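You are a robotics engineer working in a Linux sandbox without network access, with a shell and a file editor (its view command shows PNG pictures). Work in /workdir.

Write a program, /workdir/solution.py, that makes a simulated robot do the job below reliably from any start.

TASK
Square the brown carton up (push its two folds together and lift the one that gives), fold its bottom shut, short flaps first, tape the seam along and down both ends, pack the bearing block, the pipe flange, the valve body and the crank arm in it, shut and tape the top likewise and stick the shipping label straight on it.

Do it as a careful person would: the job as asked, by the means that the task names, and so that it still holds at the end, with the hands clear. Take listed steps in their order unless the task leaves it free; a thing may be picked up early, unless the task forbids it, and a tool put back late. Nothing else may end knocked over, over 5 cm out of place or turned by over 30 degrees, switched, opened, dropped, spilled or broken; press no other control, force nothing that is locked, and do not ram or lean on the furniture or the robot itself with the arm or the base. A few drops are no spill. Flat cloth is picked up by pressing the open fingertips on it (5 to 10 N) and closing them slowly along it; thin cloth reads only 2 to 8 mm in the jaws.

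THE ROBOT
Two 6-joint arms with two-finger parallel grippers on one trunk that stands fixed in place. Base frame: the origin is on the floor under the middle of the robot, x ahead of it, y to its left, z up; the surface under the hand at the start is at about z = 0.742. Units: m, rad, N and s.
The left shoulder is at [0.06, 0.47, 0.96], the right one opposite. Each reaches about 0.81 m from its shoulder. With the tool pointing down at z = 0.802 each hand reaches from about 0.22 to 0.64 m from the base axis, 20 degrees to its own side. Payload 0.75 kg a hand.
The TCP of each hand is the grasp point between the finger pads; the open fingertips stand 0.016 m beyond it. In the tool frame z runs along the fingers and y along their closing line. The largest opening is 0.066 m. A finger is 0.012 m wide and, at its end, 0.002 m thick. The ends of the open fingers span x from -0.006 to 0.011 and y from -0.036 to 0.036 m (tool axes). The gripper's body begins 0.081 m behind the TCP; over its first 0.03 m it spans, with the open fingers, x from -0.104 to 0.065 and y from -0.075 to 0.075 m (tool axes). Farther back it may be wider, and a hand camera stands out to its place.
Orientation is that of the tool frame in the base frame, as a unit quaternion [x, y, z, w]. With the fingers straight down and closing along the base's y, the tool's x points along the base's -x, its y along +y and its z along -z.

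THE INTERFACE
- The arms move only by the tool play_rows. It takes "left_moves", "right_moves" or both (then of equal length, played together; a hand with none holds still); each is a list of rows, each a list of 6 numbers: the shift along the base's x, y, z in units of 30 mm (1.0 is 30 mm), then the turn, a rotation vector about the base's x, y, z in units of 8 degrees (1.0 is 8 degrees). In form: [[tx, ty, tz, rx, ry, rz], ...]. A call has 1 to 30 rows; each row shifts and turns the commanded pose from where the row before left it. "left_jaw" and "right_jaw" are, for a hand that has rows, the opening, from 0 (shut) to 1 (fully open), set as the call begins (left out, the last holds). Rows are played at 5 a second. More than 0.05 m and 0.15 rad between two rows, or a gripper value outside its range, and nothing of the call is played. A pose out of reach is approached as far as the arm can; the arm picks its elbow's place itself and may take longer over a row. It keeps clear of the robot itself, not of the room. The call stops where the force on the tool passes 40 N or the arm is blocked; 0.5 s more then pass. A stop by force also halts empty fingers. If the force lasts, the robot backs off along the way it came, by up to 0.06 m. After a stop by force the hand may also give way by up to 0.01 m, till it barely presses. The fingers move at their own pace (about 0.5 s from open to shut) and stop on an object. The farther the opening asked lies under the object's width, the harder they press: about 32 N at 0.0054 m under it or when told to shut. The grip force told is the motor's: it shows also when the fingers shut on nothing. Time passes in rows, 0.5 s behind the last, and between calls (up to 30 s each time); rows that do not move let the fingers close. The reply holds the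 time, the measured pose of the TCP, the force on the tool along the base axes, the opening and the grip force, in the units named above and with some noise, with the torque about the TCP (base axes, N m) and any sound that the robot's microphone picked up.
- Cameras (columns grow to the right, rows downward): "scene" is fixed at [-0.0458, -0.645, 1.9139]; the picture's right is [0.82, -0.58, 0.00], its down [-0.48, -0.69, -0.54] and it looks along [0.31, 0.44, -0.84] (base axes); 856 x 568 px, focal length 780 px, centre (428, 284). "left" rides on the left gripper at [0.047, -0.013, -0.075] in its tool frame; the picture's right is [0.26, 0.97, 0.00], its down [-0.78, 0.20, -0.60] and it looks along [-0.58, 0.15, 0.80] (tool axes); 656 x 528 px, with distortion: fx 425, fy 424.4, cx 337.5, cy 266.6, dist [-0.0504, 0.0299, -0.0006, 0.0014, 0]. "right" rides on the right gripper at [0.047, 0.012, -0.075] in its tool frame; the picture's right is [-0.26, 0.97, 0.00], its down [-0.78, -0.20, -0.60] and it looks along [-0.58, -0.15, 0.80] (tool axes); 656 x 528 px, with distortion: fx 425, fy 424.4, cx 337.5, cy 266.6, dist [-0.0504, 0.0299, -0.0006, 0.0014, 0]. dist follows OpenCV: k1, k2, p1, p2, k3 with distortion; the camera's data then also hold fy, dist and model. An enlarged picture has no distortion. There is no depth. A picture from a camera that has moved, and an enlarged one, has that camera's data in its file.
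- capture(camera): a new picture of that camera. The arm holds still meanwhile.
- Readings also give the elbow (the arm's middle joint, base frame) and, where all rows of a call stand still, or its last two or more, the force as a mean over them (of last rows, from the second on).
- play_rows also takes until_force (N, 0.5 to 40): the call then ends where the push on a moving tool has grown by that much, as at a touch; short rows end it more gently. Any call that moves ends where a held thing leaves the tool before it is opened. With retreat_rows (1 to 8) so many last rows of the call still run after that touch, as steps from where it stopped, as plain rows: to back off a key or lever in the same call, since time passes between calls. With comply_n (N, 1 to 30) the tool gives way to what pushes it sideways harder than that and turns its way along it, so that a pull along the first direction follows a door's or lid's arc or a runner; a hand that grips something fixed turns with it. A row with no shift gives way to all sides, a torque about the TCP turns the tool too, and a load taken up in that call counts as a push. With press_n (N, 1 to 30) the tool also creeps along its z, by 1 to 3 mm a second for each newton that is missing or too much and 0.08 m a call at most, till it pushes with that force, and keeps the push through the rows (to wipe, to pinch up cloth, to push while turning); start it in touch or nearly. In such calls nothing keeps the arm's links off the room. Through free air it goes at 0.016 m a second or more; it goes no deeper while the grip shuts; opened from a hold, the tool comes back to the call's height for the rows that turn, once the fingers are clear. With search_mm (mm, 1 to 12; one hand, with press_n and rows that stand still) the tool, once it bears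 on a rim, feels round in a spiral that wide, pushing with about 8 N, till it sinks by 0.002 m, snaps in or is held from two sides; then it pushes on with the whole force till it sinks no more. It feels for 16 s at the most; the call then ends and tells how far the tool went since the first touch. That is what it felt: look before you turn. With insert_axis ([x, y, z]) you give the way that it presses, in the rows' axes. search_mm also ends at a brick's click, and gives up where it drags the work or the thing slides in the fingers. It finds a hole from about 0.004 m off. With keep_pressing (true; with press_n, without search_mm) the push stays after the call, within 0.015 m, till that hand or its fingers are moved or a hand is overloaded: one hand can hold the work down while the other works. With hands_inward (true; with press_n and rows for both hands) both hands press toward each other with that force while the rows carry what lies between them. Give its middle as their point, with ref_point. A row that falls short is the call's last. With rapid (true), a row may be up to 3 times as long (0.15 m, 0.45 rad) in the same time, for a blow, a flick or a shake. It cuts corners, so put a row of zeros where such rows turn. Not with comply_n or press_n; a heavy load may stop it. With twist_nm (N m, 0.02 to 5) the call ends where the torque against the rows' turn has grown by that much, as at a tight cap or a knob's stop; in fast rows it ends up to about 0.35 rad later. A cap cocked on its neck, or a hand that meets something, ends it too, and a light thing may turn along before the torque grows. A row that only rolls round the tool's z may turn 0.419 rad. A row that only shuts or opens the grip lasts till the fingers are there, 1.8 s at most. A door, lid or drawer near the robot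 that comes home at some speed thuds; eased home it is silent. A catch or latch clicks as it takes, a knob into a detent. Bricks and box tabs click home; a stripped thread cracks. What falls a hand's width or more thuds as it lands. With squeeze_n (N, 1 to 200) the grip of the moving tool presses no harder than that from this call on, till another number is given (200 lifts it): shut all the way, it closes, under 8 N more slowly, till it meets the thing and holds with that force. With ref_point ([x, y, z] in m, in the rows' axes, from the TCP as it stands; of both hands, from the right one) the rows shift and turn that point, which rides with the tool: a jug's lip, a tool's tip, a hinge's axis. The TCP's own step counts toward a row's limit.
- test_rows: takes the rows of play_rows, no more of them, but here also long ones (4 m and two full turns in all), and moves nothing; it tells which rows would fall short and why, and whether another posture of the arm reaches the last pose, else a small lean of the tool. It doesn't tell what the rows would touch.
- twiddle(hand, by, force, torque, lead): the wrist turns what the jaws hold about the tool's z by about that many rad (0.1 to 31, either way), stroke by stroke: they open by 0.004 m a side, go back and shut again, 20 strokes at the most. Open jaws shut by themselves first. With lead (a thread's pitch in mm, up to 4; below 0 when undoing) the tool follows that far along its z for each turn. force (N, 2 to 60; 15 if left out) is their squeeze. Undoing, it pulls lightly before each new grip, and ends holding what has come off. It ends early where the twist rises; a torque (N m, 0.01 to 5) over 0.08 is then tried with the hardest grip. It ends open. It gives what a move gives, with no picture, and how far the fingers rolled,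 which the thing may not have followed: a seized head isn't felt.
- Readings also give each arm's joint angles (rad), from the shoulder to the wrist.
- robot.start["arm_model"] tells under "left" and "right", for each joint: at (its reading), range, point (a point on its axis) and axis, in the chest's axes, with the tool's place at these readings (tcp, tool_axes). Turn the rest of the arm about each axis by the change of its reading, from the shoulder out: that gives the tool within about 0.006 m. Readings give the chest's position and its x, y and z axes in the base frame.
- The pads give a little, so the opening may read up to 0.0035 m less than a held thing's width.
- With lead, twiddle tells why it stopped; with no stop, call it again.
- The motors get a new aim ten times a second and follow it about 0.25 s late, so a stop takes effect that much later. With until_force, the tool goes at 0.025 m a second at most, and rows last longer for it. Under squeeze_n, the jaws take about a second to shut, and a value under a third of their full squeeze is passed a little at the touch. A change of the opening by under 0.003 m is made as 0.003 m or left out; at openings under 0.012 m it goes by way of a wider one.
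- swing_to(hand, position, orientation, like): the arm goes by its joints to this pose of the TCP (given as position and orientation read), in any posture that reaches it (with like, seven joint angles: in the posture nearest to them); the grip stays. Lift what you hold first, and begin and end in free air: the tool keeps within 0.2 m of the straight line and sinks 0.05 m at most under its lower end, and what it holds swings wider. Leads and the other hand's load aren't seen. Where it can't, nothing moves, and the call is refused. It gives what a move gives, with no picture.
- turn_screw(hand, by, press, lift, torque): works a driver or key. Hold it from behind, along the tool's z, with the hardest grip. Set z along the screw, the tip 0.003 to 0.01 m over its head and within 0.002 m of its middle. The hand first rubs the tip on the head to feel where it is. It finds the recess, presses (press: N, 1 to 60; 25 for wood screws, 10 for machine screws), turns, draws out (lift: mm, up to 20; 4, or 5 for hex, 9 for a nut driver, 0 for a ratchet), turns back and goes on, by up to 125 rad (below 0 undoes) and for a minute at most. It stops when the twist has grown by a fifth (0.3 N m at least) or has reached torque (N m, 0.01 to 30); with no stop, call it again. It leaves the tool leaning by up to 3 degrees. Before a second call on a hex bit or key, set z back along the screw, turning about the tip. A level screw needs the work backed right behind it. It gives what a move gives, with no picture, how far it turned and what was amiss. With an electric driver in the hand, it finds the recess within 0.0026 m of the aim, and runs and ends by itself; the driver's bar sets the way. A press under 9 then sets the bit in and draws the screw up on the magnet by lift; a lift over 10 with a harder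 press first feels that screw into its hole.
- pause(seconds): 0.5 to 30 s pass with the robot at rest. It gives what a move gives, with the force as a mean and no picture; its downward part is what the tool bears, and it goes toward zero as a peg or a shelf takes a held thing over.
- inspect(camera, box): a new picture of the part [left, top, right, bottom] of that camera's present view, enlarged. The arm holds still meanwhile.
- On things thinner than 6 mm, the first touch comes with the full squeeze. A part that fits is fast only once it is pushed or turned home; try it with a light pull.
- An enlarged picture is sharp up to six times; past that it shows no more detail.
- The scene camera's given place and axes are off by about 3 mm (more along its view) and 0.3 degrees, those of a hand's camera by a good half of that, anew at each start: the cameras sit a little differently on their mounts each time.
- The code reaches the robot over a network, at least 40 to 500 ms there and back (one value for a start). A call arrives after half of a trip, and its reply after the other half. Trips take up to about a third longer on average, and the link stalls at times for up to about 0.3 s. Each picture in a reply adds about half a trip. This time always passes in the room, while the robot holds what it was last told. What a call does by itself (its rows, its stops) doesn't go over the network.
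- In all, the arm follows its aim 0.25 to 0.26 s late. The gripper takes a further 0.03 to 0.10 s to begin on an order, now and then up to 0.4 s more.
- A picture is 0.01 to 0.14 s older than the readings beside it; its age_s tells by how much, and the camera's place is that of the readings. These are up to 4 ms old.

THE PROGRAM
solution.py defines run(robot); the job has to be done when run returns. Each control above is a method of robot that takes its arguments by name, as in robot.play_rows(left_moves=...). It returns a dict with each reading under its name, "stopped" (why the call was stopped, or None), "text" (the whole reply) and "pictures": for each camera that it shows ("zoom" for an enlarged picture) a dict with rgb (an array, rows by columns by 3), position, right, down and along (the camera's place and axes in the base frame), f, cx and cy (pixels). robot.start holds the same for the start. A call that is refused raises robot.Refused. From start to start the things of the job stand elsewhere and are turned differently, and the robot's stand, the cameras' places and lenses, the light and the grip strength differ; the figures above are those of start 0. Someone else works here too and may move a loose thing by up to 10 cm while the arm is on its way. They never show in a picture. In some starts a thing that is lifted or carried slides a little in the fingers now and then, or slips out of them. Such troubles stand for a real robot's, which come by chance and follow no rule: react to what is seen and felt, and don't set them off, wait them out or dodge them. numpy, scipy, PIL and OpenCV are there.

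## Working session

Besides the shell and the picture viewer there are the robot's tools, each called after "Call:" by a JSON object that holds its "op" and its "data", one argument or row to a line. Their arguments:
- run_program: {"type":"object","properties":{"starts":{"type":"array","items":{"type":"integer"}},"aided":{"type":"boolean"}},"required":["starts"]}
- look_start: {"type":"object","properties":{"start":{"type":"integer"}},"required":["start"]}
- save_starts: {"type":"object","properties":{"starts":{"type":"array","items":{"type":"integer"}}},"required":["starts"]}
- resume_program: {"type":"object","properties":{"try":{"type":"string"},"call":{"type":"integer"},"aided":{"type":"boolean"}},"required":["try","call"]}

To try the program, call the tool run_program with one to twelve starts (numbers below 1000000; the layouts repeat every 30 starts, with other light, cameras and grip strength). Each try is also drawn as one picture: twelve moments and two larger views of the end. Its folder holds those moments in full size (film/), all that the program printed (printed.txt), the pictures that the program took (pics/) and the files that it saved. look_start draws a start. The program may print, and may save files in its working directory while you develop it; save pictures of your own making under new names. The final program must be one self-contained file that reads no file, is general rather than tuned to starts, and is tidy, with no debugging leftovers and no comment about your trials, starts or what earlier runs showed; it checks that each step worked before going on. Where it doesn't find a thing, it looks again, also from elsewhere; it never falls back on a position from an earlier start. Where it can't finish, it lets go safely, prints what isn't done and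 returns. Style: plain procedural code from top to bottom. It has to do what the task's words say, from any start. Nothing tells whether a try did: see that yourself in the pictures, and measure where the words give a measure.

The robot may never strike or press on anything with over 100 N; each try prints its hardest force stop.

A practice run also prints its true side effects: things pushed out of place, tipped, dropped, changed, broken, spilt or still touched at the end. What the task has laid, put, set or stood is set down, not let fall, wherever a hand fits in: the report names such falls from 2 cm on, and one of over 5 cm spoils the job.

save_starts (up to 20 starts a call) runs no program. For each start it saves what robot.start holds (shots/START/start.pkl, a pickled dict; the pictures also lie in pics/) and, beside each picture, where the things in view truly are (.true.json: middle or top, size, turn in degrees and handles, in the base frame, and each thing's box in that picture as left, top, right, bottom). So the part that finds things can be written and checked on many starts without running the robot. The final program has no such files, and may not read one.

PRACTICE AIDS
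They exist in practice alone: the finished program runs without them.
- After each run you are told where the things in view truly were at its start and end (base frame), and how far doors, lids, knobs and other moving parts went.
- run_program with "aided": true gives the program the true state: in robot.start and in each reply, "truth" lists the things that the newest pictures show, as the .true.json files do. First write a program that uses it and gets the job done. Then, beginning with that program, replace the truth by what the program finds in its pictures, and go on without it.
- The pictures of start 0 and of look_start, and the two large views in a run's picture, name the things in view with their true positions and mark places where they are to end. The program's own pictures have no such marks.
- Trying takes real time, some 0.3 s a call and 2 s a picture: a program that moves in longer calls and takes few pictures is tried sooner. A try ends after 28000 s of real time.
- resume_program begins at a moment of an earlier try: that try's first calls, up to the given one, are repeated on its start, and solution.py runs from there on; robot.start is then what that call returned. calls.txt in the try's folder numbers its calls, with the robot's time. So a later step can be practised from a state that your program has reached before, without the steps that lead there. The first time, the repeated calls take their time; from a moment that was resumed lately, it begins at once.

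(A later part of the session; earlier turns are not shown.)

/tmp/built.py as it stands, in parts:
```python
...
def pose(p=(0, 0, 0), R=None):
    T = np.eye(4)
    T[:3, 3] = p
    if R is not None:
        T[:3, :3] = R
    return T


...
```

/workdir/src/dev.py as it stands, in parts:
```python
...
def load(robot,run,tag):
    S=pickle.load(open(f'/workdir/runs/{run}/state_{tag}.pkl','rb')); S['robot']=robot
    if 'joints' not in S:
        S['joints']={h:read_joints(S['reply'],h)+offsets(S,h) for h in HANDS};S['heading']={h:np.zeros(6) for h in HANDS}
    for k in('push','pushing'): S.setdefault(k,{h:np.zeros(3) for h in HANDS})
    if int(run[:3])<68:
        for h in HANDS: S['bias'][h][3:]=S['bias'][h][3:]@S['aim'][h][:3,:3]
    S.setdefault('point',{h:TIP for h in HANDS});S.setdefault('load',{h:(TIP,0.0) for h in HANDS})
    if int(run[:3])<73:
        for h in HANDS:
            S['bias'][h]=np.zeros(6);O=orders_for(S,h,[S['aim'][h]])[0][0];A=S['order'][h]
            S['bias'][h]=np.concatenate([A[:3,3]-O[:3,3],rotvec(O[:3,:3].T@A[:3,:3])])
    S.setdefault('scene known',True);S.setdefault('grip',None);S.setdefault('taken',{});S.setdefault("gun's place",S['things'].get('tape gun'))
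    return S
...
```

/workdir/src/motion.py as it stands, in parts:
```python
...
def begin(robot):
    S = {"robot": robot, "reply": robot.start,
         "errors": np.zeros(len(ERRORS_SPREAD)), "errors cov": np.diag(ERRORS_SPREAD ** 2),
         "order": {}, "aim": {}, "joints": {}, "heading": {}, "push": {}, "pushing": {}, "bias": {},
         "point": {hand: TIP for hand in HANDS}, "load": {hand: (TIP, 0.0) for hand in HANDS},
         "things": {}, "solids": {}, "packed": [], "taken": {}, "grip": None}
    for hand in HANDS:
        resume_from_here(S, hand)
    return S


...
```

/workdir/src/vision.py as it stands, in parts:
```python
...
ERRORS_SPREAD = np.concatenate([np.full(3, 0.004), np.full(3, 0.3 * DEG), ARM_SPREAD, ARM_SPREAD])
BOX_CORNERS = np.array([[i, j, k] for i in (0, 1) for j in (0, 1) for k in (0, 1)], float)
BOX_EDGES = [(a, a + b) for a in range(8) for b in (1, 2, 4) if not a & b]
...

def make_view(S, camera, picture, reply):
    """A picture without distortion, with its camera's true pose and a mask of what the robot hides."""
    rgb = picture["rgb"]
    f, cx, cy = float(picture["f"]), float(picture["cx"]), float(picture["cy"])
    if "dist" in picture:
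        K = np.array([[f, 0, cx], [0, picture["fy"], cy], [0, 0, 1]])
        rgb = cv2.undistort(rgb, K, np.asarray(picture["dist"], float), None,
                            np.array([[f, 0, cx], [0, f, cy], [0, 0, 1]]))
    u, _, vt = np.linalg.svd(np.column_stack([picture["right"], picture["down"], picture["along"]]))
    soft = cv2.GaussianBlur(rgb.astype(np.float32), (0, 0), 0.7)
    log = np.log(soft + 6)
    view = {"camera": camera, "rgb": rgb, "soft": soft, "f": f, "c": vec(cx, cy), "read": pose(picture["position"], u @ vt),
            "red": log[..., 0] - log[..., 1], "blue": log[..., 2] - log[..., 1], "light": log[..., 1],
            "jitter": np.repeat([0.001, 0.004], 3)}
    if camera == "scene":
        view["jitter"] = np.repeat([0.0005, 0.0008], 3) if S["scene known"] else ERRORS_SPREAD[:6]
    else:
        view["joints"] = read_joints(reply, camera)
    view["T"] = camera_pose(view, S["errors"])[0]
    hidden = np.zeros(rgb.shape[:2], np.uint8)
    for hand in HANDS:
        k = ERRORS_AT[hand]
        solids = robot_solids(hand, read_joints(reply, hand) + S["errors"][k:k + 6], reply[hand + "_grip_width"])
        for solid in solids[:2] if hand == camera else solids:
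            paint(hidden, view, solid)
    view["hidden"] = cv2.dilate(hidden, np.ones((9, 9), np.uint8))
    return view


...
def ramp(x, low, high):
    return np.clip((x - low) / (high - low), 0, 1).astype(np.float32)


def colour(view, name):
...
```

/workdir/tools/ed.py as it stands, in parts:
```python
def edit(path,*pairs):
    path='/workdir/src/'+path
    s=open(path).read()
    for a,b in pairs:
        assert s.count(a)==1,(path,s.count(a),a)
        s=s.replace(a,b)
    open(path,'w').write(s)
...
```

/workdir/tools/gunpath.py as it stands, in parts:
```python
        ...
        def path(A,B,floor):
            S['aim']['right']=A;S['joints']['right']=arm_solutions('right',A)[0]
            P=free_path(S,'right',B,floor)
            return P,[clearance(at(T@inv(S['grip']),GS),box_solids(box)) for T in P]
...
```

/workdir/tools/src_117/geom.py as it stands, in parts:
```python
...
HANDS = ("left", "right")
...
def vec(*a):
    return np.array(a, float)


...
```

```bash
cd /workdir && cp -r src tools/src_118 && python3 - <<'EOF'
import sys; sys.path.insert(0,'tools')
from ed import *
edit('src/vision.py',
('''BOX_CORNERS = np''','''BENCH_TINT = vec(-0.37, -0.02)
BOX_CORNERS = np'''),
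('''def make_view(S''','''def tints(S, camera, soft):
    """The logarithms of red and of blue over green, without the camera's colour cast, which the bench shows."""
    log = np.log(soft + 6)
    red, blue = log[..., 0] - log[..., 1], log[..., 2] - log[..., 1]
    bench = (red < -0.2) & (np.abs(blue) < 0.2) & (np.abs(soft[..., 1] - 155) < 85)
    if bench.sum() > 8000:
        S["cast"][camera] = vec(np.median(red[bench]), np.median(blue[bench])) - BENCH_TINT
    red, blue = (tint - float(cast) * ramp(soft.min(2), 245, 215) for tint, cast in zip((red, blue), S["cast"][camera]))
    # Where red or green is overexposed, what is left of blue has to tell brown from white.
    blue *= 1 + 0.5 * ramp(soft[..., 1], 243, 251)
    return red + ramp(soft[..., 0], 243, 251) * np.maximum(-0.72 * blue - red, 0), blue


def make_view(S'''),
('''    log = np.log(soft + 6)
    view = {"camera": camera, "rgb": rgb, "soft": soft, "f": f, "c": vec(cx, cy), "read": pose(picture["position"], u @ vt),
            "red": log[..., 0] - log[..., 1], "blue": log[..., 2] - log[..., 1], "light": log[..., 1],
            "jitter": np.repeat([0.001, 0.004], 3)}
''','''    view = {"camera": camera, "rgb": rgb, "soft": soft, "f": f, "c": vec(cx, cy), "read": pose(picture["position"], u @ vt),
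            "jitter": np.repeat([0.001, 0.004], 3)}
    view["red"], view["blue"] = tints(S, camera, soft)
'''))
edit('src/motion.py',('''"things": {}, "solids": {}''','''"cast": {camera: np.zeros(2) for camera in (*HANDS, "scene")}, "things": {}, "solids": {}'''))
edit('src/dev.py',("S.setdefault('scene known',True);","S.setdefault('cast',{c:np.zeros(2) for c in (*HANDS,'scene')});S.setdefault('scene known',True);"))
EOF
grep -n '"light"' src/*.py
cat > /tmp/t1.py <<'EOF'
import sys,glob;sys.path[:0]=['/workdir/src']
from main import *
fs=['runs/118_start124/pics/042_right.png','runs/118_start124/pics/046_right.png','shots/1076/pics/000_left.png','shots/1051/pics/000_scene.png']
rows=[]
for f in fs:
    im=cv2.imread(f)[...,::-1];soft=cv2.GaussianBlur(im.astype('f4'),(0,0),.7)
    S={'cast':{'c':np.zeros(2)}};v={'soft':soft};v['red'],v['blue']=tints(S,'c',soft)
    log=np.log(soft+6);o={'soft':soft,'red':log[...,0]-log[...,1],'blue':log[...,2]-log[...,1]}
    g=lambda x:cv2.cvtColor((x*255).astype('u1'),cv2.COLOR_GRAY2RGB)
    print(f,S['cast'],v['red'].dtype)
    rows.append(np.vstack([cv2.resize(x,(380,300),interpolation=cv2.INTER_AREA) for x in (im,g(colour(o,'card')),g(colour(v,'card')))]))
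cv2.imwrite('/tmp/m.png',np.hstack(rows)[...,::-1])
for run in('118_start124','118_start122'):
  for cam in('left','right','zoom'):
    cs=[]
    for f in sorted(glob.glob(f'runs/{run}/pics/*_{cam}.png'))[::2]:
        soft=cv2.GaussianBlur(cv2.imread(f)[...,::-1].astype('f4'),(0,0),.7);S={'cast':{'c':np.full(2,np.nan)}};tints(S,'c',soft);cs.append(S['cast']['c'])
    cs=np.array(cs);print(run,cam,len(cs),np.isnan(cs[:,0]).sum(),np.nanmean(cs,0).round(3),np.nanmin(cs,0).round(3),np.nanmax(cs,0).round(3))
EOF
python3 /tmp/t1.py; sed -n 40,95p src/gun.py | cut -c1-200
```

```text
src/vision.py:29:            "red": log[..., 0] - log[..., 1], "blue": log[..., 2] - log[..., 1], "light": log[..., 1],
def raised_gun(G, pitch):
    """The gun with its handle raised and its nose on the bench, drawn back to where the arm reaches it well."""
    gun = turned(np.eye(4), EY * pitch, GUN_NOSE)
    return G @ shifted(gun, EX * (GUN_PINCH - at(gun, GUN_PINCH) - max(0.0, G[0, 3] - 0.47) * pitch ** 2 / 1.2))


def slopes(image, blur):
    """The direction in which an image rises, at full length where it rises clearly."""
    slope = np.dstack(np.gradient(cv2.GaussianBlur(image, (0, 0), blur))[::-1]) * blur
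    return (slope / np.hypot(np.linalg.norm(slope, axis=2), 0.14)[..., None]).astype(np.float32)


def fit_grip(S, guess):
    """The tool in the gun's frame as the hand's camera shows it, or None where the gun isn't in the jaws."""
    if not 0.016 < width(S, "right") < 0.032:
        return None
    view, random = look(S, "right"), np.random.default_rng(0)
    images, camera = {"handle": view["red"] + view["blue"], "roll": -view["blue"]}, inv(tool(S, "right")) @ view["T"]

    def agreement(X, rising):
        turns = Rotation.from_rotvec(X[:, 3:]).as_matrix() @ guess[:3, :3]
        scores = []
        for name, lines in GUN_LINES.items():
            uv = project(view, (lines.reshape(-1, 3) - at(guess, TIP) - X[:, None, :3]) @ turns + TIP, camera)
            middle, along = (uv[:, ::2] + uv[:, 1::2]) / 2, uv[:, 1::2] - uv[:, ::2]
            across = np.sum(sample(rising[name], middle) * along[..., ::-1] * (1, -1), 2) / np.linalg.norm(along, axis=2)
            scores.append(np.where(middle.min(2) > 5, across, 0.45))
        return np.hstack(scores)

    X = random.normal(size=(3000, 6)) * GRIP_SPREAD * 1.5
    for blur in (9, 5, 2.2):
        rising = {name: slopes(image, blur) for name, image in images.items()}
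        for _ in range(4):
            best = X[np.argsort(0.3 * np.sum((X / GRIP_SPREAD) ** 2, 1) - agreement(X, rising).sum(1))[:60]]
            a, b, c = best[random.integers(60, size=(3, 900))]
            X = np.vstack([best, a + 0.6 * (b - c)])
    grip, score = turned(shifted(guess, X[0, :3]), X[0, 3:], at(guess, TIP) + X[0, :3]), agreement(X[:1], rising).mean()
    note("grip", X[0, :3] * 1000, X[0, 3:] / DEG, droop_of(grip) / DEG, score)
    show_fit([view], [(name, at(tool(S, "right") @ inv(grip), lines)) for name, lines in GUN_LINES.items()])
    return grip if score > 0.35 else guess


def carry_gun(S, grip):
    S["grip"], S["point"]["right"], S["load"]["right"] = grip, at(inv(grip), ROLLER), (at(inv(grip), GUN_MIDDLE), GUN_WEIGHT)


def let_go_of_gun(S):
    S["grip"], S["point"]["right"], S["load"]["right"], S["push"]["right"] = None, TIP, (TIP, 0.0), np.zeros(3)
    set_jaw(S, "right", 0.05, squeeze_n=200)
    go(S, "right", eased("right", shifted(S["aim"]["right"], 0.10 * EZ)), step=0.02)


def take_gun(S):
    """Pinch the handle lightly and raise it, so that the gun swings in the jaws; then grip hard, stand it up and lift it."""
    for _ in range(4):
        before = S["things"]["tape gun"]Traceback (most recent call last):
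  File "<stdin>", line 3, in <module>
  File "/workdir/tools/ed.py", line 3, in edit
    s=open(path).read()
      ~~~~^^^^^^
FileNotFoundError: [Errno 2] No such file or directory: '/workdir/src/src/vision.py'
Traceback (most recent call last):
  File "/tmp/t1.py", line 7, in <module>
    S={'cast':{'c':np.zeros(2)}};v={'soft':soft};v['red'],v['blue']=tints(S,'c',soft)
                                                                    ^^^^^
NameError: name 'tints' is not defined
```

View /tmp/m.png

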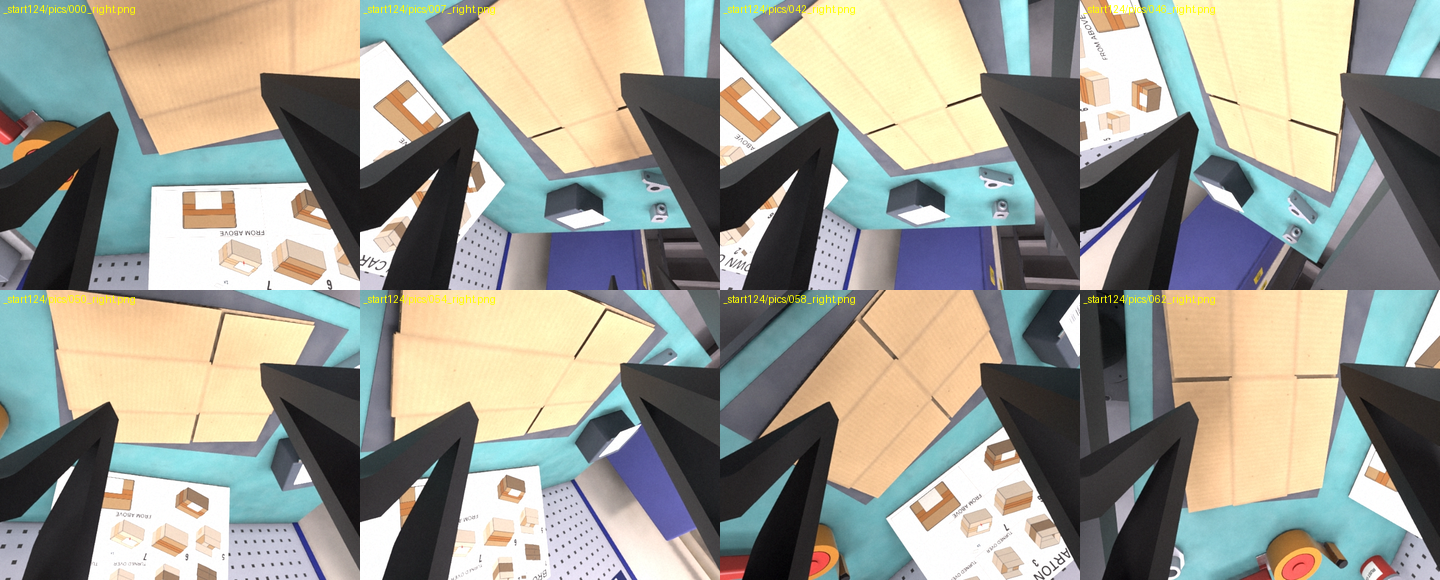

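```bash
cd /workdir && python3 - <<'EOF'
import sys; sys.path.insert(0,'tools')
from ed import *
edit('vision.py',
('''BOX_CORNERS = np''','''BENCH_TINT = vec(-0.37, -0.02)
BOX_CORNERS = np'''),
('''def make_view(S''','''def tints(S, camera, soft):
    """The logarithms of red and of blue over green, without the camera's colour cast, which the bench shows."""
    log = np.log(soft + 6)
    red, blue = log[..., 0] - log[..., 1], log[..., 2] - log[..., 1]
    bench = (red < -0.2) & (np.abs(blue) < 0.2) & (np.abs(soft[..., 1] - 155) < 85)
    if bench.sum() > 8000:
        S["cast"][camera] = vec(np.median(red[bench]), np.median(blue[bench])) - BENCH_TINT
    red, blue = (tint - float(cast) * ramp(soft.min(2), 245, 215) for tint, cast in zip((red, blue), S["cast"][camera]))
    # Where red or green is overexposed, what is left of blue has to tell brown from white.
    blue *= 1 + 0.5 * ramp(soft[..., 1], 243, 251)
    return red + ramp(soft[..., 0], 243, 251) * np.maximum(-0.72 * blue - red, 0), blue


def make_view(S'''),
('''    log = np.log(soft + 6)
    view = {"camera": camera, "rgb": rgb, "soft": soft, "f": f, "c": vec(cx, cy), "read": pose(picture["position"], u @ vt),
            "red": log[..., 0] - log[..., 1], "blue": log[..., 2] - log[..., 1], "light": log[..., 1],
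            "jitter": np.repeat([0.001, 0.004], 3)}
''','''    view = {"camera": camera, "rgb": rgb, "soft": soft, "f": f, "c": vec(cx, cy), "read": pose(picture["position"], u @ vt),
            "jitter": np.repeat([0.001, 0.004], 3)}
    view["red"], view["blue"] = tints(S, camera, soft)
'''))
edit('motion.py',('''"things": {}, "solids": {}''','''"cast": {camera: np.zeros(2) for camera in (*HANDS, "scene")}, "things": {}, "solids": {}'''))
edit('dev.py',("S.setdefault('scene known',True);","S.setdefault('cast',{c:np.zeros(2) for c in (*HANDS,'scene')});S.setdefault('scene known',True);"))
EOF
python3 /tmp/t1.py
```

```text
runs/118_start124/pics/042_right.png {'c': array([-0.02265537,  0.04706337])} float32
runs/118_start124/pics/046_right.png {'c': array([-0.01140678,  0.04643013])} float32
shots/1076/pics/000_left.png {'c': array([-0.13158954,  0.11889555])} float32
shots/1051/pics/000_scene.png {'c': array([ 0.11624062, -0.07410381])} float32
118_start124 left 11 0 [-0.01   0.029] [-0.024  0.027] [0.012 0.03 ]
118_start124 right 11 0 [-0.017  0.049] [-0.025  0.047] [-0.004  0.054]
118_start124 zoom 2 0 [-0.041  0.046] [-0.041  0.046] [-0.041  0.046]
118_start122 left 20 0 [-0.019  0.037] [-0.033  0.033] [-0.006  0.041]
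118_start122 right 36 2 [-0.012  0.045] [-0.035  0.038] [0.047 0.054]
118_start122 zoom 13 0 [-0.009  0.053] [-0.014  0.051] [-0.004  0.054]
```

View /tmp/m.png

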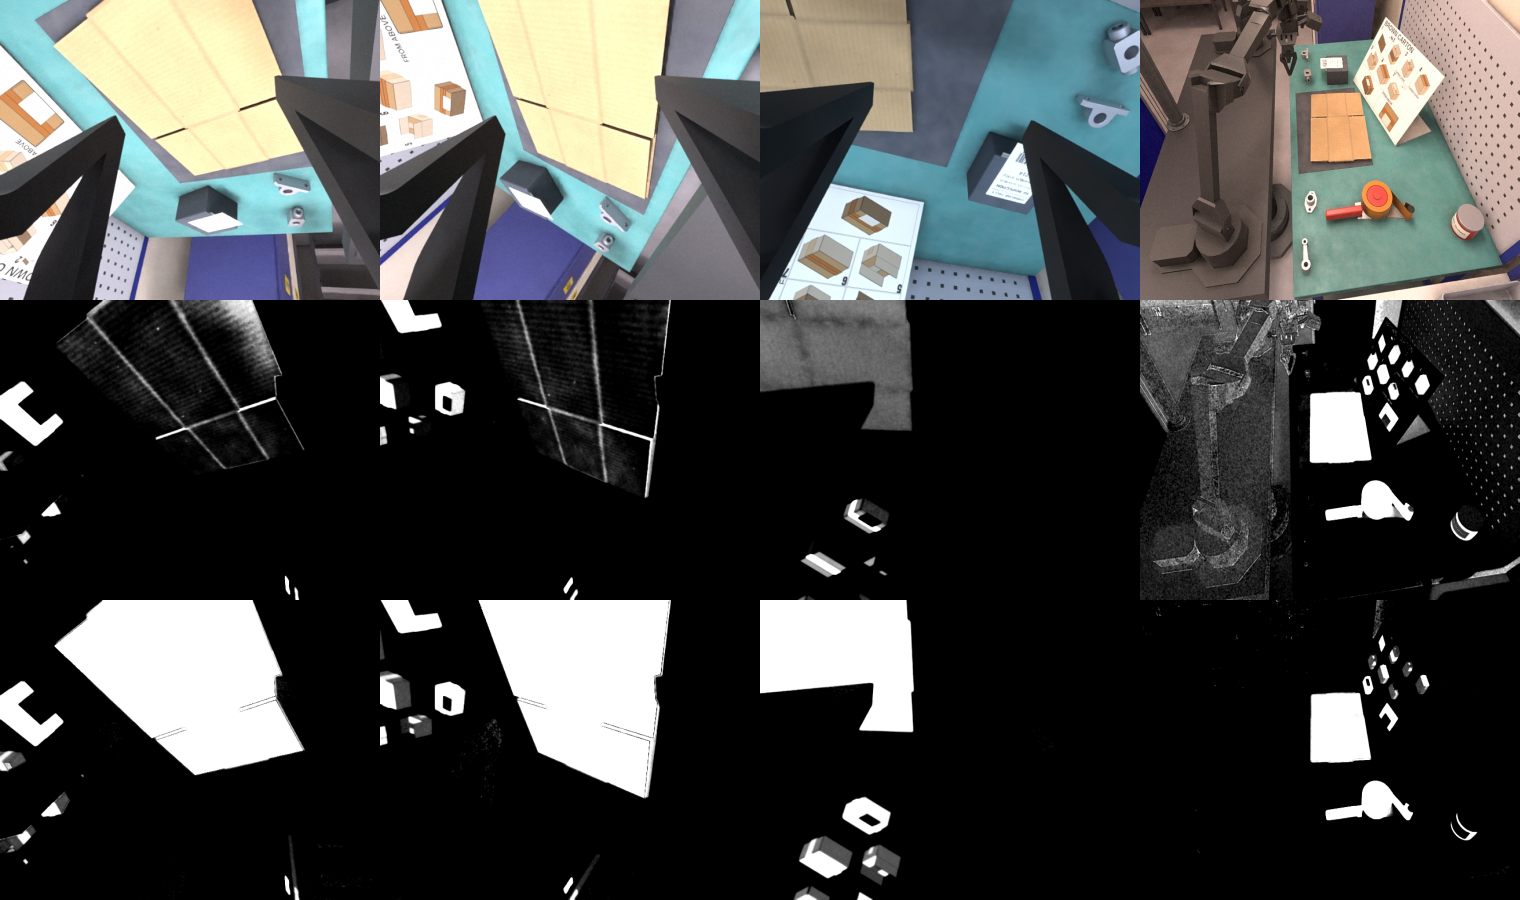

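```bash
cd /workdir && grep -n "crank\|lifted\|trouble\|still there" runs/118_start122/log.txt | cut -c1-230 | tail -32; echo; grep -n -B14 -A12 "^stopped" runs/118_start142/log.txt | cut -c1-260; cat runs/118_start142/printed.txt
```

```text
40:lifted 0.0092 [0.4466, 17.6281, -0.4135] [-115.7796, 11.9061, 2.2304] [250.5427, -29.2079, 34.4079] -0.9259 1.5913
41:lifted [0.41, 0.008, 0.744] -86.0 0 lw=12
162:still there tape gun 0.4971 [0.0021, 0.0088]
326:still there bearing block 0.7935 [0.0005, 0.0027]
327:lifted [-0.7794, -0.1499, -0.1243, 3.7264, 3.5943, -8.5909] 0.0401
339:still there pipe flange 0.7597 [0.0005, 0.0158]
340:lifted [-1.2286, -2.6767, -0.4002, -8.5152, 5.8668, -10.7423] 0.03
353:still there valve body 0.7 [0.0004, 0.0008]
354:lifted [-0.5542, 0.6772, 0.4626, -2.0231, -1.5149, 4.8406] 0.0354
363:spot crank arm [0.311, -0.5333, -0.2416] 0.9419 0.9839
365:pack plan crank arm [-9.1272, -19.9258] [48.7253, -30.4115] [3.0787, -11.9568, 3.0491] [1.2, 2.6, 1.9, 3.6, 0.9] [1.1, 1.0, 0.6, 1.1] [1.8, 0.5, 1.3]
366:still there crank arm 0.7485 [0.0017, 0.0011]
372:lifted [5.78, -2.0514, -22.5646, -4.1432, -1.5851, -0.9868] 0.0
373:!! trouble the crank arm isn't in the jaws
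382:spot crank arm [0.3879, -0.0095, 2.5617] 0.4194 0.0
384:spot crank arm [0.3879, -0.0095, 2.5617] 0.4325 0.0
386:spot crank arm [0.3079, -0.0235, -0.3383] 0.416 0.0
387:spot crank arm [0.3115, -0.5342, -0.2416] 0.9654 0.976
389:pack plan crank arm [-6.7005, -19.2587] [44.4903, -33.2106] [-1.4926, -11.0456, 3.4624] [0.5, 2.8, 2.4, 3.6, 1.1] [1.1, 1.1, 0.5, 1.2] [1.8, 0.5, 0.8]
390:still there crank arm 0.7622 [0.002, 0.0005]
398:lifted [5.0391, -2.985, -24.359, -5.3599, 1.8879, -8.292] 0.0
400:!! trouble the crank arm isn't in the jaws
409:spot crank arm [0.3898, -0.0095, 2.5617] 0.443 0.0
411:spot crank arm [0.3978, -0.0015, 2.1751] 0.4454 0.0
413:spot crank arm [0.3998, -0.0475, 0.2417] 0.3967 0.0
414:spot crank arm [0.3114, -0.5341, -0.2416] 0.9646 0.9758
416:pack plan crank arm [336.6333, -19.5363] [46.2064, -32.7286] [12.0466, -12.216, 2.8549] [0.5, 2.3, 2.1, 2.5, 0.9] [1.2, 0.6, 0.9, 1.1] [1.8, 0.7, 0.9]
417:still there crank arm 0.6573 [0.0015, 0.0071]
418:lifted [-0.9477, 0.9843, -0.1024, 4.9701, 3.0539, 4.584] 0.0289
425:spot crank arm [0.3895, -0.0797, -0.2416] 0.9731 0.9756
426:packed crank arm [51.8449, -32.9477, 0.0]
505:still there tape gun 0.8293 [0.0016, 0.0108]

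312-set down [0.6494, -0.3076, -4.0079] [-0.6494, 0.3076, -3.9921, -2.1383, 8.443, 4.5683] 0.0355
313-shares [0.85]
314-carton is upright [0.3525, -0.0201] [65.7, 92.0, -41.2, 1.1, -41.7, 2.7] 0.85
315-over [-0.0894, 0.036, 0.3434]
316-spot valve body [0.3265, 0.0259, -0.4833] 0.8237 0.8889
317-packed valve body [-42.4621, 31.3977, 0.0]
318-spot crank arm [0.2342, -0.4541, 1.3051] 0.9407 0.8951
319-climbed -0.1723
320-pack plan crank arm [326.7181, 15.5293] [47.7143, -33.394] [192.238, -3.7863, -10.4739] [0.4, 1.9, 2.1, 2.8, 1.2] [-0.1, -0.0, 2.0, 1.8] [2.1, -0.1, 0.8]
321-slide crank arm [-0.4066, 0.2347, -0.8829] 0.0196 [50.0, 0.0, 0.0]
322-bear 0 L 0.0 0.0 0.0 | -0.7 -1.1 1.7 R 0.0 0.0 -5.0 | -3.4 1.7 -3.2 [0.376, 0.053, 0.794] -24.0 90 ftf=-42 ktf=-41 lw=88
323-bear 1 L 0.0 0.0 0.0 | -0.6 -1.2 1.8 R -0.1 0.5 -6.5 | 8.3 1.9 -2.9 [0.376, 0.053, 0.794] -24.0 90 ftf=-42 ktf=-41 lw=88
324-odd stops so far: 1, the hardest at 43 N
325-odd stopped in row 3 (right hand): the force on the tool passed its limit at 43 N (the readings are from after the stop); the commanded pose is now the measured one
326:stopped stopped in row 3 (right hand): the force on the tool passed its limit  [['right', [0.2463, -0.4828, 0.7653], [4.639, -0.0149, -3.2339], [-12.3759, 18.9076, 135.6191, 10.5997, 53.9726, -80.787], [6.4, -0.5, -2.2]]]
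327-STOP [0.376, 0.053, 0.794] -24.0 90 ftf=-42 ktf=-41 lw=88
328-!! trouble the arms were stopped in row 3 (right hand): the force on the tool passed its limit at 43 N (the readings are from after the stop); the commanded pose is now the measured one
329-odd stops so far: 1, the hardest at 43 N
330-odd stops so far: 1, the hardest at 43 N
331-anchor left [1.0, -0.0, -1.0, 0.0, 0.0, 0.0] None
332-anchor right [2.0, 2.0, -3.0, 0.0, 0.0, 1.0] None
333-odd stops so far: 1, the hardest at 43 N
334-shares [0.84]
335-carton is upright [0.3524, -0.0201] [65.7, 92.0, -40.7, 1.0, -41.7, 2.7] 0.84
336-odd stops so far: 1, the hardest at 43 N
337-over [0.0026, -0.0691, 0.3444]
338-spot crank arm [0.3784, -0.0001, 2.7551] 0.4609 0.0
the arms were stopped in row 3 (right hand): the force on the tool passed its limit at 43 N (the readings are from after the stop); the commanded pose is now the measured one
it found no way there; nothing moved
```

```bash
cd /workdir && sed -n 363,418p runs/118_start122/log.txt | cut -c1-250 | grep -v "^over\|^spot\|^shares"; echo; sed -n 338,420p runs/118_start142/log.txt | grep -v "odd stops" | cut -c1-230 | head -40; ls runs/118_start142/s_*
```

```text
climbed 0.4648
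pack plan crank arm [-9.1272, -19.9258] [48.7253, -30.4115] [3.0787, -11.9568, 3.0491] [1.2, 2.6, 1.9, 3.6, 0.9] [1.1, 1.0, 0.6, 1.1] [1.8, 0.5, 1.3]
still there crank arm 0.7485 [0.0017, 0.0011]
odd right hand out of reach, approached as far as the arm can: row 1 (row 1: the arm can't take that pose from this posture; short by 0.008 m and 0.0 rad)
posture differs right [-9.0615, -2.8467, 162.0492, -72.6718, 5.1481, 87.783] [-9.1798, 8.8901, 160.6331, -148.9221, 10.2129, 164.0126]
odd right hand out of reach, approached as far as the arm can: row 1 (row 1: the arm can't take that pose from this posture; short by 0.023 m and 0.0 rad)
posture differs right [-9.0615, -1.6435, 161.9346, -84.4175, 4.9762, 98.8984] [-9.1798, 8.8901, 160.6331, -148.9221, 10.2129, 164.0126]
odd right hand out of reach, approached as far as the arm can: row 1 (row 1: the arm can't take that pose from this posture; short by 0.017 m and 0.0 rad)
lifted [5.78, -2.0514, -22.5646, -4.1432, -1.5851, -0.9868] 0.0
!! trouble the crank arm isn't in the jaws
posture differs right [-8.9469, -5.3677, 161.4189, -48.493, 7.1534, 62.6874] [-9.1798, 3.8648, 160.6477, -125.5141, 6.4562, 140.3741]
anchor left [1.0, -0.0, -1.0, -0.0, 0.0, -0.0] None
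anchor right [-3.0, -1.0, -7.0, 0.0, 1.0, -0.0] None
carton is upright [0.3579, -0.0275] [63.4, 91.2, -40.7, 0.9, -42.5, 9.9] 0.82
climbed 0.4062
pack plan crank arm [-6.7005, -19.2587] [44.4903, -33.2106] [-1.4926, -11.0456, 3.4624] [0.5, 2.8, 2.4, 3.6, 1.1] [1.1, 1.1, 0.5, 1.2] [1.8, 0.5, 0.8]
still there crank arm 0.7622 [0.002, 0.0005]
odd right hand out of reach, approached as far as the arm can: row 1 (row 1: the arm can't take that pose from this posture; short by 0.007 m and 0.0 rad)
posture differs right [-9.9209, -2.6176, 161.5335, -58.0041, 4.747, 69.6775] [-10.4615, 8.6751, 160.4302, -154.0251, 8.8689, 165.4648]
odd right hand out of reach, approached as far as the arm can: row 1 (row 1: the arm can't take that pose from this posture; short by 0.021 m and 0.0 rad)
posture differs right [-9.8636, -1.357, 161.4189, -72.0989, 4.2886, 84.0015] [-10.4615, 8.6751, 160.4302, -154.0251, 8.8689, 165.4648]
odd right hand out of reach, approached as far as the arm can: row 1 (row 1: the arm can't take that pose from this posture; short by 0.02 m and 0.0 rad)
posture differs right [-9.8636, -0.6122, 161.4189, -80.6932, 4.174, 92.3666] [-10.4615, 8.6751, 160.4302, -154.0251, 8.8689, 165.4648]
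posture differs right [-10.322, -0.5549, 161.3043, -83.5007, 3.4865, 94.4866] [-10.4615, 8.6751, 160.4302, -154.0251, 8.8689, 165.4648]
lifted [5.0391, -2.985, -24.359, -5.3599, 1.8879, -8.292] 0.0
posture differs right [-10.322, -0.5549, 161.3043, -85.1623, 3.3719, 96.1482] [-10.4615, 8.6751, 160.4302, -154.0251, 8.8689, 165.4648]
!! trouble the crank arm isn't in the jaws
posture differs right [-10.322, -5.6542, 161.1325, -35.6015, 6.7523, 45.1549] [-10.4615, 3.689, 160.431, -127.7147, 4.8967, 138.9855]
anchor left [0.0, -1.0, -2.0, 0.0, 0.0, -1.0] None
anchor right [-4.0, -2.0, -8.0, 0.0, 1.0, -1.0] None
carton is upright [0.3578, -0.0275] [63.4, 91.2, -40.7, 0.5, -42.2, 11.0] 0.81
climbed 0.4657
pack plan crank arm [336.6333, -19.5363] [46.2064, -32.7286] [12.0466, -12.216, 2.8549] [0.5, 2.3, 2.1, 2.5, 0.9] [1.2, 0.6, 0.9, 1.1] [1.8, 0.7, 0.9]
still there crank arm 0.6573 [0.0015, 0.0071]
lifted [-0.9477, 0.9843, -0.1024, 4.9701, 3.0539, 4.584] 0.0289

spot crank arm [0.3784, -0.0001, 2.7551] 0.4609 0.0
over [0.0026, -0.0691, 0.3444]
spot crank arm [0.3784, -0.0001, 2.7551] 0.4592 0.0
over [-0.0643, -0.0258, 0.3354]
spot crank arm [0.4024, 0.0019, 0.2417] 0.4499 0.0
spot crank arm [0.2326, -0.4557, 1.7884] 0.9492 0.9014
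climbed 0.2969
pack plan crank arm [211.0956, 11.2589] [54.073, -33.9527] [-17.2176, -11.1064, 8.9332] [1.9, 1.0, 1.0, 2.3, 0.4] [0.5, 0.4, 2.0, 2.6] [1.8, 0.4, 1.2]
still there crank arm 0.7027 [0.0005, 0.0074]
lifted [-1.1155, -0.4576, -0.0893, 2.1102, -3.8922, -5.4931] 0.0283
set down [1.6038, 0.5253, -6.4036] [-1.6038, -0.5253, -4.5964, -1.1286, 3.8811, -3.1779] 0.0281
shares [0.83]
carton is upright [0.3521, -0.0208] [65.5, 92.0, -41.1, 1.0, -41.9, 0.9] 0.83
over [0.0028, -0.0692, 0.3444]
spot crank arm [0.3901, -0.0748, -0.7249] 0.9474 0.9634
packed crank arm [56.6667, -32.1255, 0.0]
== saved packed call 552 t 869.7
cpu 8.4
climbed 0.7646
short plan [-21.2381, -1.1691, 245.364, 1.6055, -2.9815, 271.0, 2.8821, -13.4275, 66.0136, -2.248, -5.8834, 88.0] [0.0179, 0.0341]
above [0.376, 0.052, 0.794] -24.0 90 ftf=-42 ktf=-41 lw=88
start [0.376, 0.052, 0.794] -24.0 90 ftf=-42 ktf=-41 lw=88
bear 0 L 0.0 0.0 0.0 | 0.2 -0.8 -0.6 R 0.0 0.0 0.0 | 0.1 0.5 1.8 [0.376, 0.052, 0.794] -24.0 90 ftf=-42 ktf=-41 lw=88
bear 1 L 1.0 -0.6 -0.4 | 2.0 -0.6 0.7 R -0.4 0.2 0.3 | -3.3 2.9 1.3 [0.376, 0.052, 0.794] -24.0 90 ftf=-42 ktf=-41 ltf=6 lw=88 rtf=7
bear 2 L 2.1 -1.2 -0.9 | 4.2 0.1 0.2 R -1.2 0.6 0.3 | -4.9 5.2 1.3 [0.376, 0.051, 0.794] -24.0 90 ftf=-42 ktf=-41 ltf=13 lw=88 rtf=18
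bear 3 L 3.3 -1.7 -1.8 | 4.0 1.2 -1.2 R -3.3 1.7 -0.7 | -5.6 6.2 1.5 [0.378, 0.05, 0.794] -24.0 90 ftf=-42 ktf=-41 ltf=22 lw=88 rtf=24
bear 4 L 4.2 -1.9 -3.2 | 2.6 1.5 -1.1 R -4.1 2.5 -1.5 | 0.3 -0.2 -0.6 [0.377, 0.05, 0.794] -24.0 90 ftf=-42 ktf=-41 ltf=36 lw=88 rtf=46
bear 5 L 4.5 -1.7 -4.7 | 1.5 1.7 -0.9 R -4.0 2.5 -2.9 | 7.8 -4.2 3.7 [0.377, 0.05, 0.794] -24.0 90 ftf=-42 ktf=-41 ltf=50 lw=88 rtf=67
bear 6 L 3.9 -1.2 -5.6 | 0.5 1.9 -0.7 R -2.5 1.8 -2.8 | 7.0 -4.1 0.8 [0.377, 0.05, 0.794] -24.0 90 ftf=-42 ktf=-41 ltf=64 lw=88 rtf=73
bear 7 L 3.4 -0.6 -7.6 | 0.3 1.8 -0.9 R -0.8 1.2 -3.0 | 6.4 -4.0 2.0 [0.377, 0.05, 0.794] -24.0 90 ftf=-42 ktf=-41 ltf=74 lw=88 rtf=83
bear 8 L 2.1 0.3 -7.8 | 0.4 1.4 -1.5 R 0.8 0.5 -3.6 | 5.4 -3.7 1.2 [0.377, 0.05, 0.794] -24.0 90 ktf=-41 ltf=84 lw=88 rtf=91
bear 9 L 1.0 1.0 -8.0 | 0.4 1.0 -1.6 R 2.4 -0.3 -3.3 | 2.3 -2.2 0.1 [0.378, 0.05, 0.794] -24.0 90 ktf=-41 ltf=95 lw=88 rtf=99
bear 10 L -0.1 1.5 -7.9 | 0.5 0.4 -1.8 R 3.7 -0.9 -3.0 | -0.5 -0.9 0.7 [0.378, 0.05, 0.794] -24.0 90 ktf=-41 ltf=107 lw=88 rtf=110
bear 11 L -1.0 1.9 -7.7 | 1.4 -0.0 -1.0 R 4.4 -1.6 -2.3 | -2.2 0.1 0.6 [0.378, 0.05, 0.794] -24.0 90 ktf=-41 ltf=121 lw=88 rtf=122
bear 12 L -1.6 2.1 -7.2 | 1.2 -1.7 -0.0 R 4.9 -2.2 -1.3 | -3.3 0.9 0.8 [0.378, 0.05, 0.794] -24.0 90 ktf=-41 ltf=136 lw=88 rtf=133
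bear 13 L -2.0 1.9 -6.4 | -2.9 -2.4 -2.6 R 5.1 -2.7 -0.1 | -6.4 3.5 -0.9 [0.378, 0.05, 0.794] -24.0 90 ktf=-41 ltf=139 lw=88 rtf=148
bear 14 L -2.2 1.4 -7.1 | -3.0 -2.4 -2.5 R 4.3 -2.5 -0.2 | -7.8 4.2 0.3 [0.378, 0.05, 0.794] -24.0 90 ktf=-41 ltf=139 lw=88 rtf=151
runs/118_start142/s_001_STOP.png
runs/118_start142/s_002_end.png
```

```bash
cd /workdir && grep -H "pack plan" runs/1[01]*_start*/log.txt | python3 -c "
import sys,re,json
for l in sys.stdin:
    f=l.split(':')[0]; g=re.findall(r'\[[^\]]*\]',l)
    t=json.loads(g[4]);p=json.loads(g[5])
    if min(t+p)<0.35: print(f[5:-8],int(f.split('start')[1].split('/')[0])%30,l.split('plan ')[1].split(' [')[0],g[0],t,p)
"; grep -l "^slide" runs/1*/log.txt
```

```text
102_start45 15 bearing block -0.5066 [90.0, 5.1453] [1.9786, 1.9201] [-0.2106, 3.5126, -0.4749, -0.2949]
103_start82 22 crank arm 0.0269 [328.0164, 15.7585] [1.9938, 1.6915] [0.1939, 1.1817, 0.2552, 0.0617]
105_start64 4 crank arm 0.0012 [165.7859, -16.4896] [1.1787, 1.5657] [0.0597, 0.9475, 0.209, 0.7261]
105_start89 29 bearing block 0.1087 [90.0, -7.7975] [1.1836, 1.8633] [0.2421, 3.0285, 0.4553, 0.6279]
107_start68 8 crank arm 0.1362 [187.7142, -1.3999] [0.2295, 0.4763] [0.5091, 0.8761, 0.1977, 1.0629]
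107_start73 13 crank arm 0.1832 [173.2588, 3.4396] [1.9884, 0.2134] [0.3177, 1.3335, 10.4287, 1.1024]
115_start105 15 bearing block [90.0, 5.2292] [1.9785, 1.9243] [-0.2032, 3.4898, -0.4782, -0.301]
115_start105 15 bearing block [90.0, -3.6147] [1.9764, 0.9526] [-0.9393, 2.753, -0.9391, 0.3342]
115_start105 15 bearing block [90.0, -3.659] [1.9764, 1.1942] [-0.9499, 2.9349, -0.9427, 0.3373]
115_start105 15 bearing block [0.0, 2.3304] [1.877, 2.2133] [0.8193, 2.6117, -0.8822, 0.8]
115_start94 4 crank arm [165.7859, -16.3178] [1.1964, 1.2915] [0.302, 1.1407, 0.2871, 0.7287]
115_start97 7 valve body [0.0, 1.0031] [1.9769, 0.11] [0.1405, 1.3974, 3.2957, 1.3]
116_start105 15 bearing block [90.0, 4.921] [-0.5, -0.3, 2.0, 3.7] [1.8, -0.3, 3.3]
117_start128 8 crank arm [-5.3785, -24.2491] [0.3, 1.2, 0.1, 0.3] [0.6, 0.3, 1.4]
118_start122 2 bearing block [90.0, 0.5907] [0.0, 0.0, 2.0, 4.4] [1.7, 0.2, 3.4]
118_start135 15 bearing block [90.0, 5.2306] [-0.4, -0.3, 2.0, 3.6] [1.9, -0.3, 3.4]
118_start141 21 valve body [0.0, -6.2877] [3.7, 1.3, 2.0, 3.4] [0.4, 0.3, 2.0]
118_start142 22 crank arm [326.7181, 15.5293] [-0.1, -0.0, 2.0, 1.8] [2.1, -0.1, 0.8]
runs/116_start105/log.txt
runs/118_start122/log.txt
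runs/118_start135/log.txt
runs/118_start142/log.txt
```

View /workdir/runs/118_start142/s_001_STOP.png

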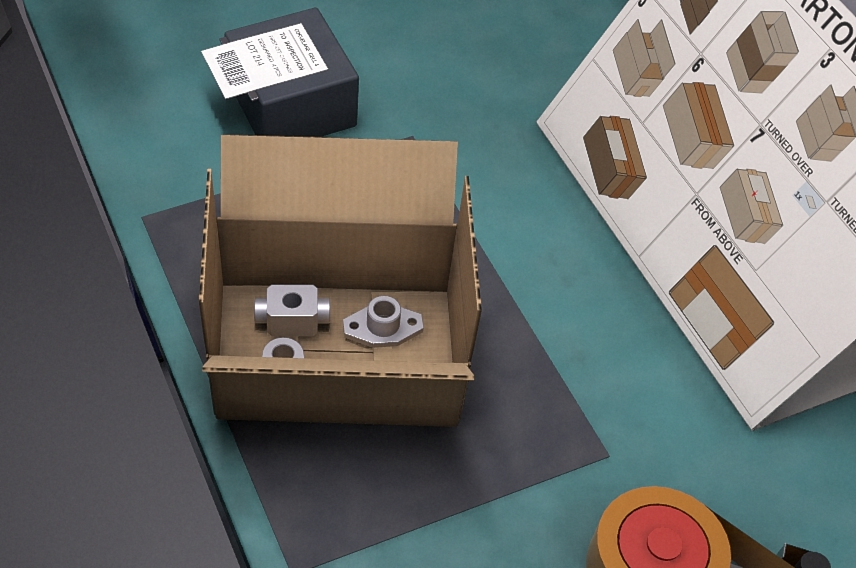

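```bash
cd /workdir && grep -c "posture differs" runs/11[5-8]*_start*/log.txt | grep -v ":0"; grep -H "^odd" runs/11[78]*_start*/log.txt | grep -v "stops so far" | sed 's/[0-9.]\+ m and [0-9.]\+ rad//; s/row [0-9]*//g; s/rows [0-9, -]*//g' | cut -c6-150 | sort | uniq -c | sort -rn | head -40; sed -n 60,126p src/geom.py
```

```text
runs/117_start128/log.txt:1
runs/118_start122/log.txt:9
      6 118_start122/log.txt:odd right hand out of reach, approached as far as the arm can:  (: the arm can't take that pose from this posture; short by 
      3 117_start136/log.txt:odd right hand out of reach, approached as far as the arm can:  (: the arm would meet the robot's body; short by )
      1 118_start143/log.txt:odd left hand out of reach, approached as far as the arm can:  (: the arm would meet the robot's body; short by )
      1 118_start142/log.txt:odd stopped in  (right hand): the force on the tool passed its limit at 43 N (the readings are from after the stop); the com
      1 118_start142/log.txt:odd right hand out of reach, approached as far as the arm can:  (: joint 5 at its end (1 is at the shoulder); short by )
      1 118_start139/log.txt:odd left hand out of reach, approached as far as the arm can:  (: the arm would meet the robot's body; short by )
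      1 118_start135/log.txt:odd left hand out of reach, approached as far as the arm can:  (: joint 6 at its end (1 is at the shoulder); short by )
      1 117_start134/log.txt:odd left hand out of reach, approached as far as the arm can:  (: the arm would meet the robot's body; short by )
      1 117_start128/log.txt:odd right hand out of reach, approached as far as the arm can:  (: the arm can't take that pose from this posture; short by 


def gap(A, B):
    return np.linalg.norm(A[:3, 3] - B[:3, 3]), np.linalg.norm(rotvec(B[:3, :3] @ A[:3, :3].T))


def axes(z, y):
    """Tool axes with the fingers along z and their closing line as near to y as can be."""
    z = unit(z)
    x = unit(np.cross(y, z))
    return np.column_stack([x, np.cross(z, x), z])


# ---------------------------------------------------------------- arm model

UPPER_ARM, FOREARM, HAND_LENGTH, ELBOW_OFFSET = 0.3058, 0.300, 0.1997, 0.1959
JOINT_LOW = vec(-3.054, -1.815, 0.035, -3.054, -1.833, -3.054)
JOINT_HIGH = vec(3.054, 1.222, 3.107, 3.054, 2.199, 3.054)


def shoulder(hand):
    return vec(0.06, 0.47 * SIDE[hand], 0.96)


def ry(a):
    c, s = np.cos(a), np.sin(a)
    return np.array([[c, 0, s], [0, 1, 0], [-s, 0, c]])


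def rz(a):
    c, s = np.cos(a), np.sin(a)
    return np.array([[c, -s, 0], [s, c, 0], [0, 0, 1]])


def arm_chain(hand, q):
    """Tool pose, and a point and the axis of each joint, for six joint angles."""
    s = -SIDE[hand]
    R0 = rz(s * q[0])
    base = shoulder(hand)
    elbow = base + R0 @ ry(q[1] + ELBOW_OFFSET)[:, 2] * UPPER_ARM
    R2 = R0 @ ry(q[1] + q[2])
    wrist = elbow + R2[:, 2] * FOREARM
    R3 = R2 @ rz(s * q[3])
    R5 = R3 @ ry(q[4]) @ rz(s * q[5])
    points = np.array([base, base, elbow, wrist, wrist, wrist])
    dirs = np.array([s * EZ, R0[:, 1], R0[:, 1], s * R2[:, 2], R3[:, 1], s * R5[:, 2]])
    return pose(wrist + R5[:, 2] * HAND_LENGTH, R5), points, dirs


def arm_solutions(hand, T):
    """The elbow-up joint angles for a tool pose, wrist bent down first; none where it is out of reach."""
    s = -SIDE[hand]
    w = T[:3, 3] - T[:3, 2] * HAND_LENGTH - shoulder(hand)
    r, d = np.hypot(w[0], w[1]), np.linalg.norm(w)
    if d >= UPPER_ARM + FOREARM or d < 0.05:
        return []
    bend = np.arccos((d * d - UPPER_ARM ** 2 - FOREARM ** 2) / (2 * UPPER_ARM * FOREARM))
    upper = np.arctan2(r, w[2]) - np.arctan2(FOREARM * np.sin(bend), UPPER_ARM + FOREARM * np.cos(bend))
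    yaw = np.arctan2(w[1], w[0])
    M = (rz(yaw) @ ry(upper + bend)).T @ T[:3, :3]
    a, b, c = np.arctan2(M[1, 2], M[0, 2]), np.arccos(np.clip(M[2, 2], -1, 1)), np.arctan2(M[2, 1], -M[2, 0])
    first = [s * yaw, upper - ELBOW_OFFSET, bend + ELBOW_OFFSET]
    return [vec(*first, s * a, b, s * c)]


def reach(hand, T):
    return np.linalg.norm(T[:3, 3] - T[:3, 2] * HAND_LENGTH - shoulder(hand))
```

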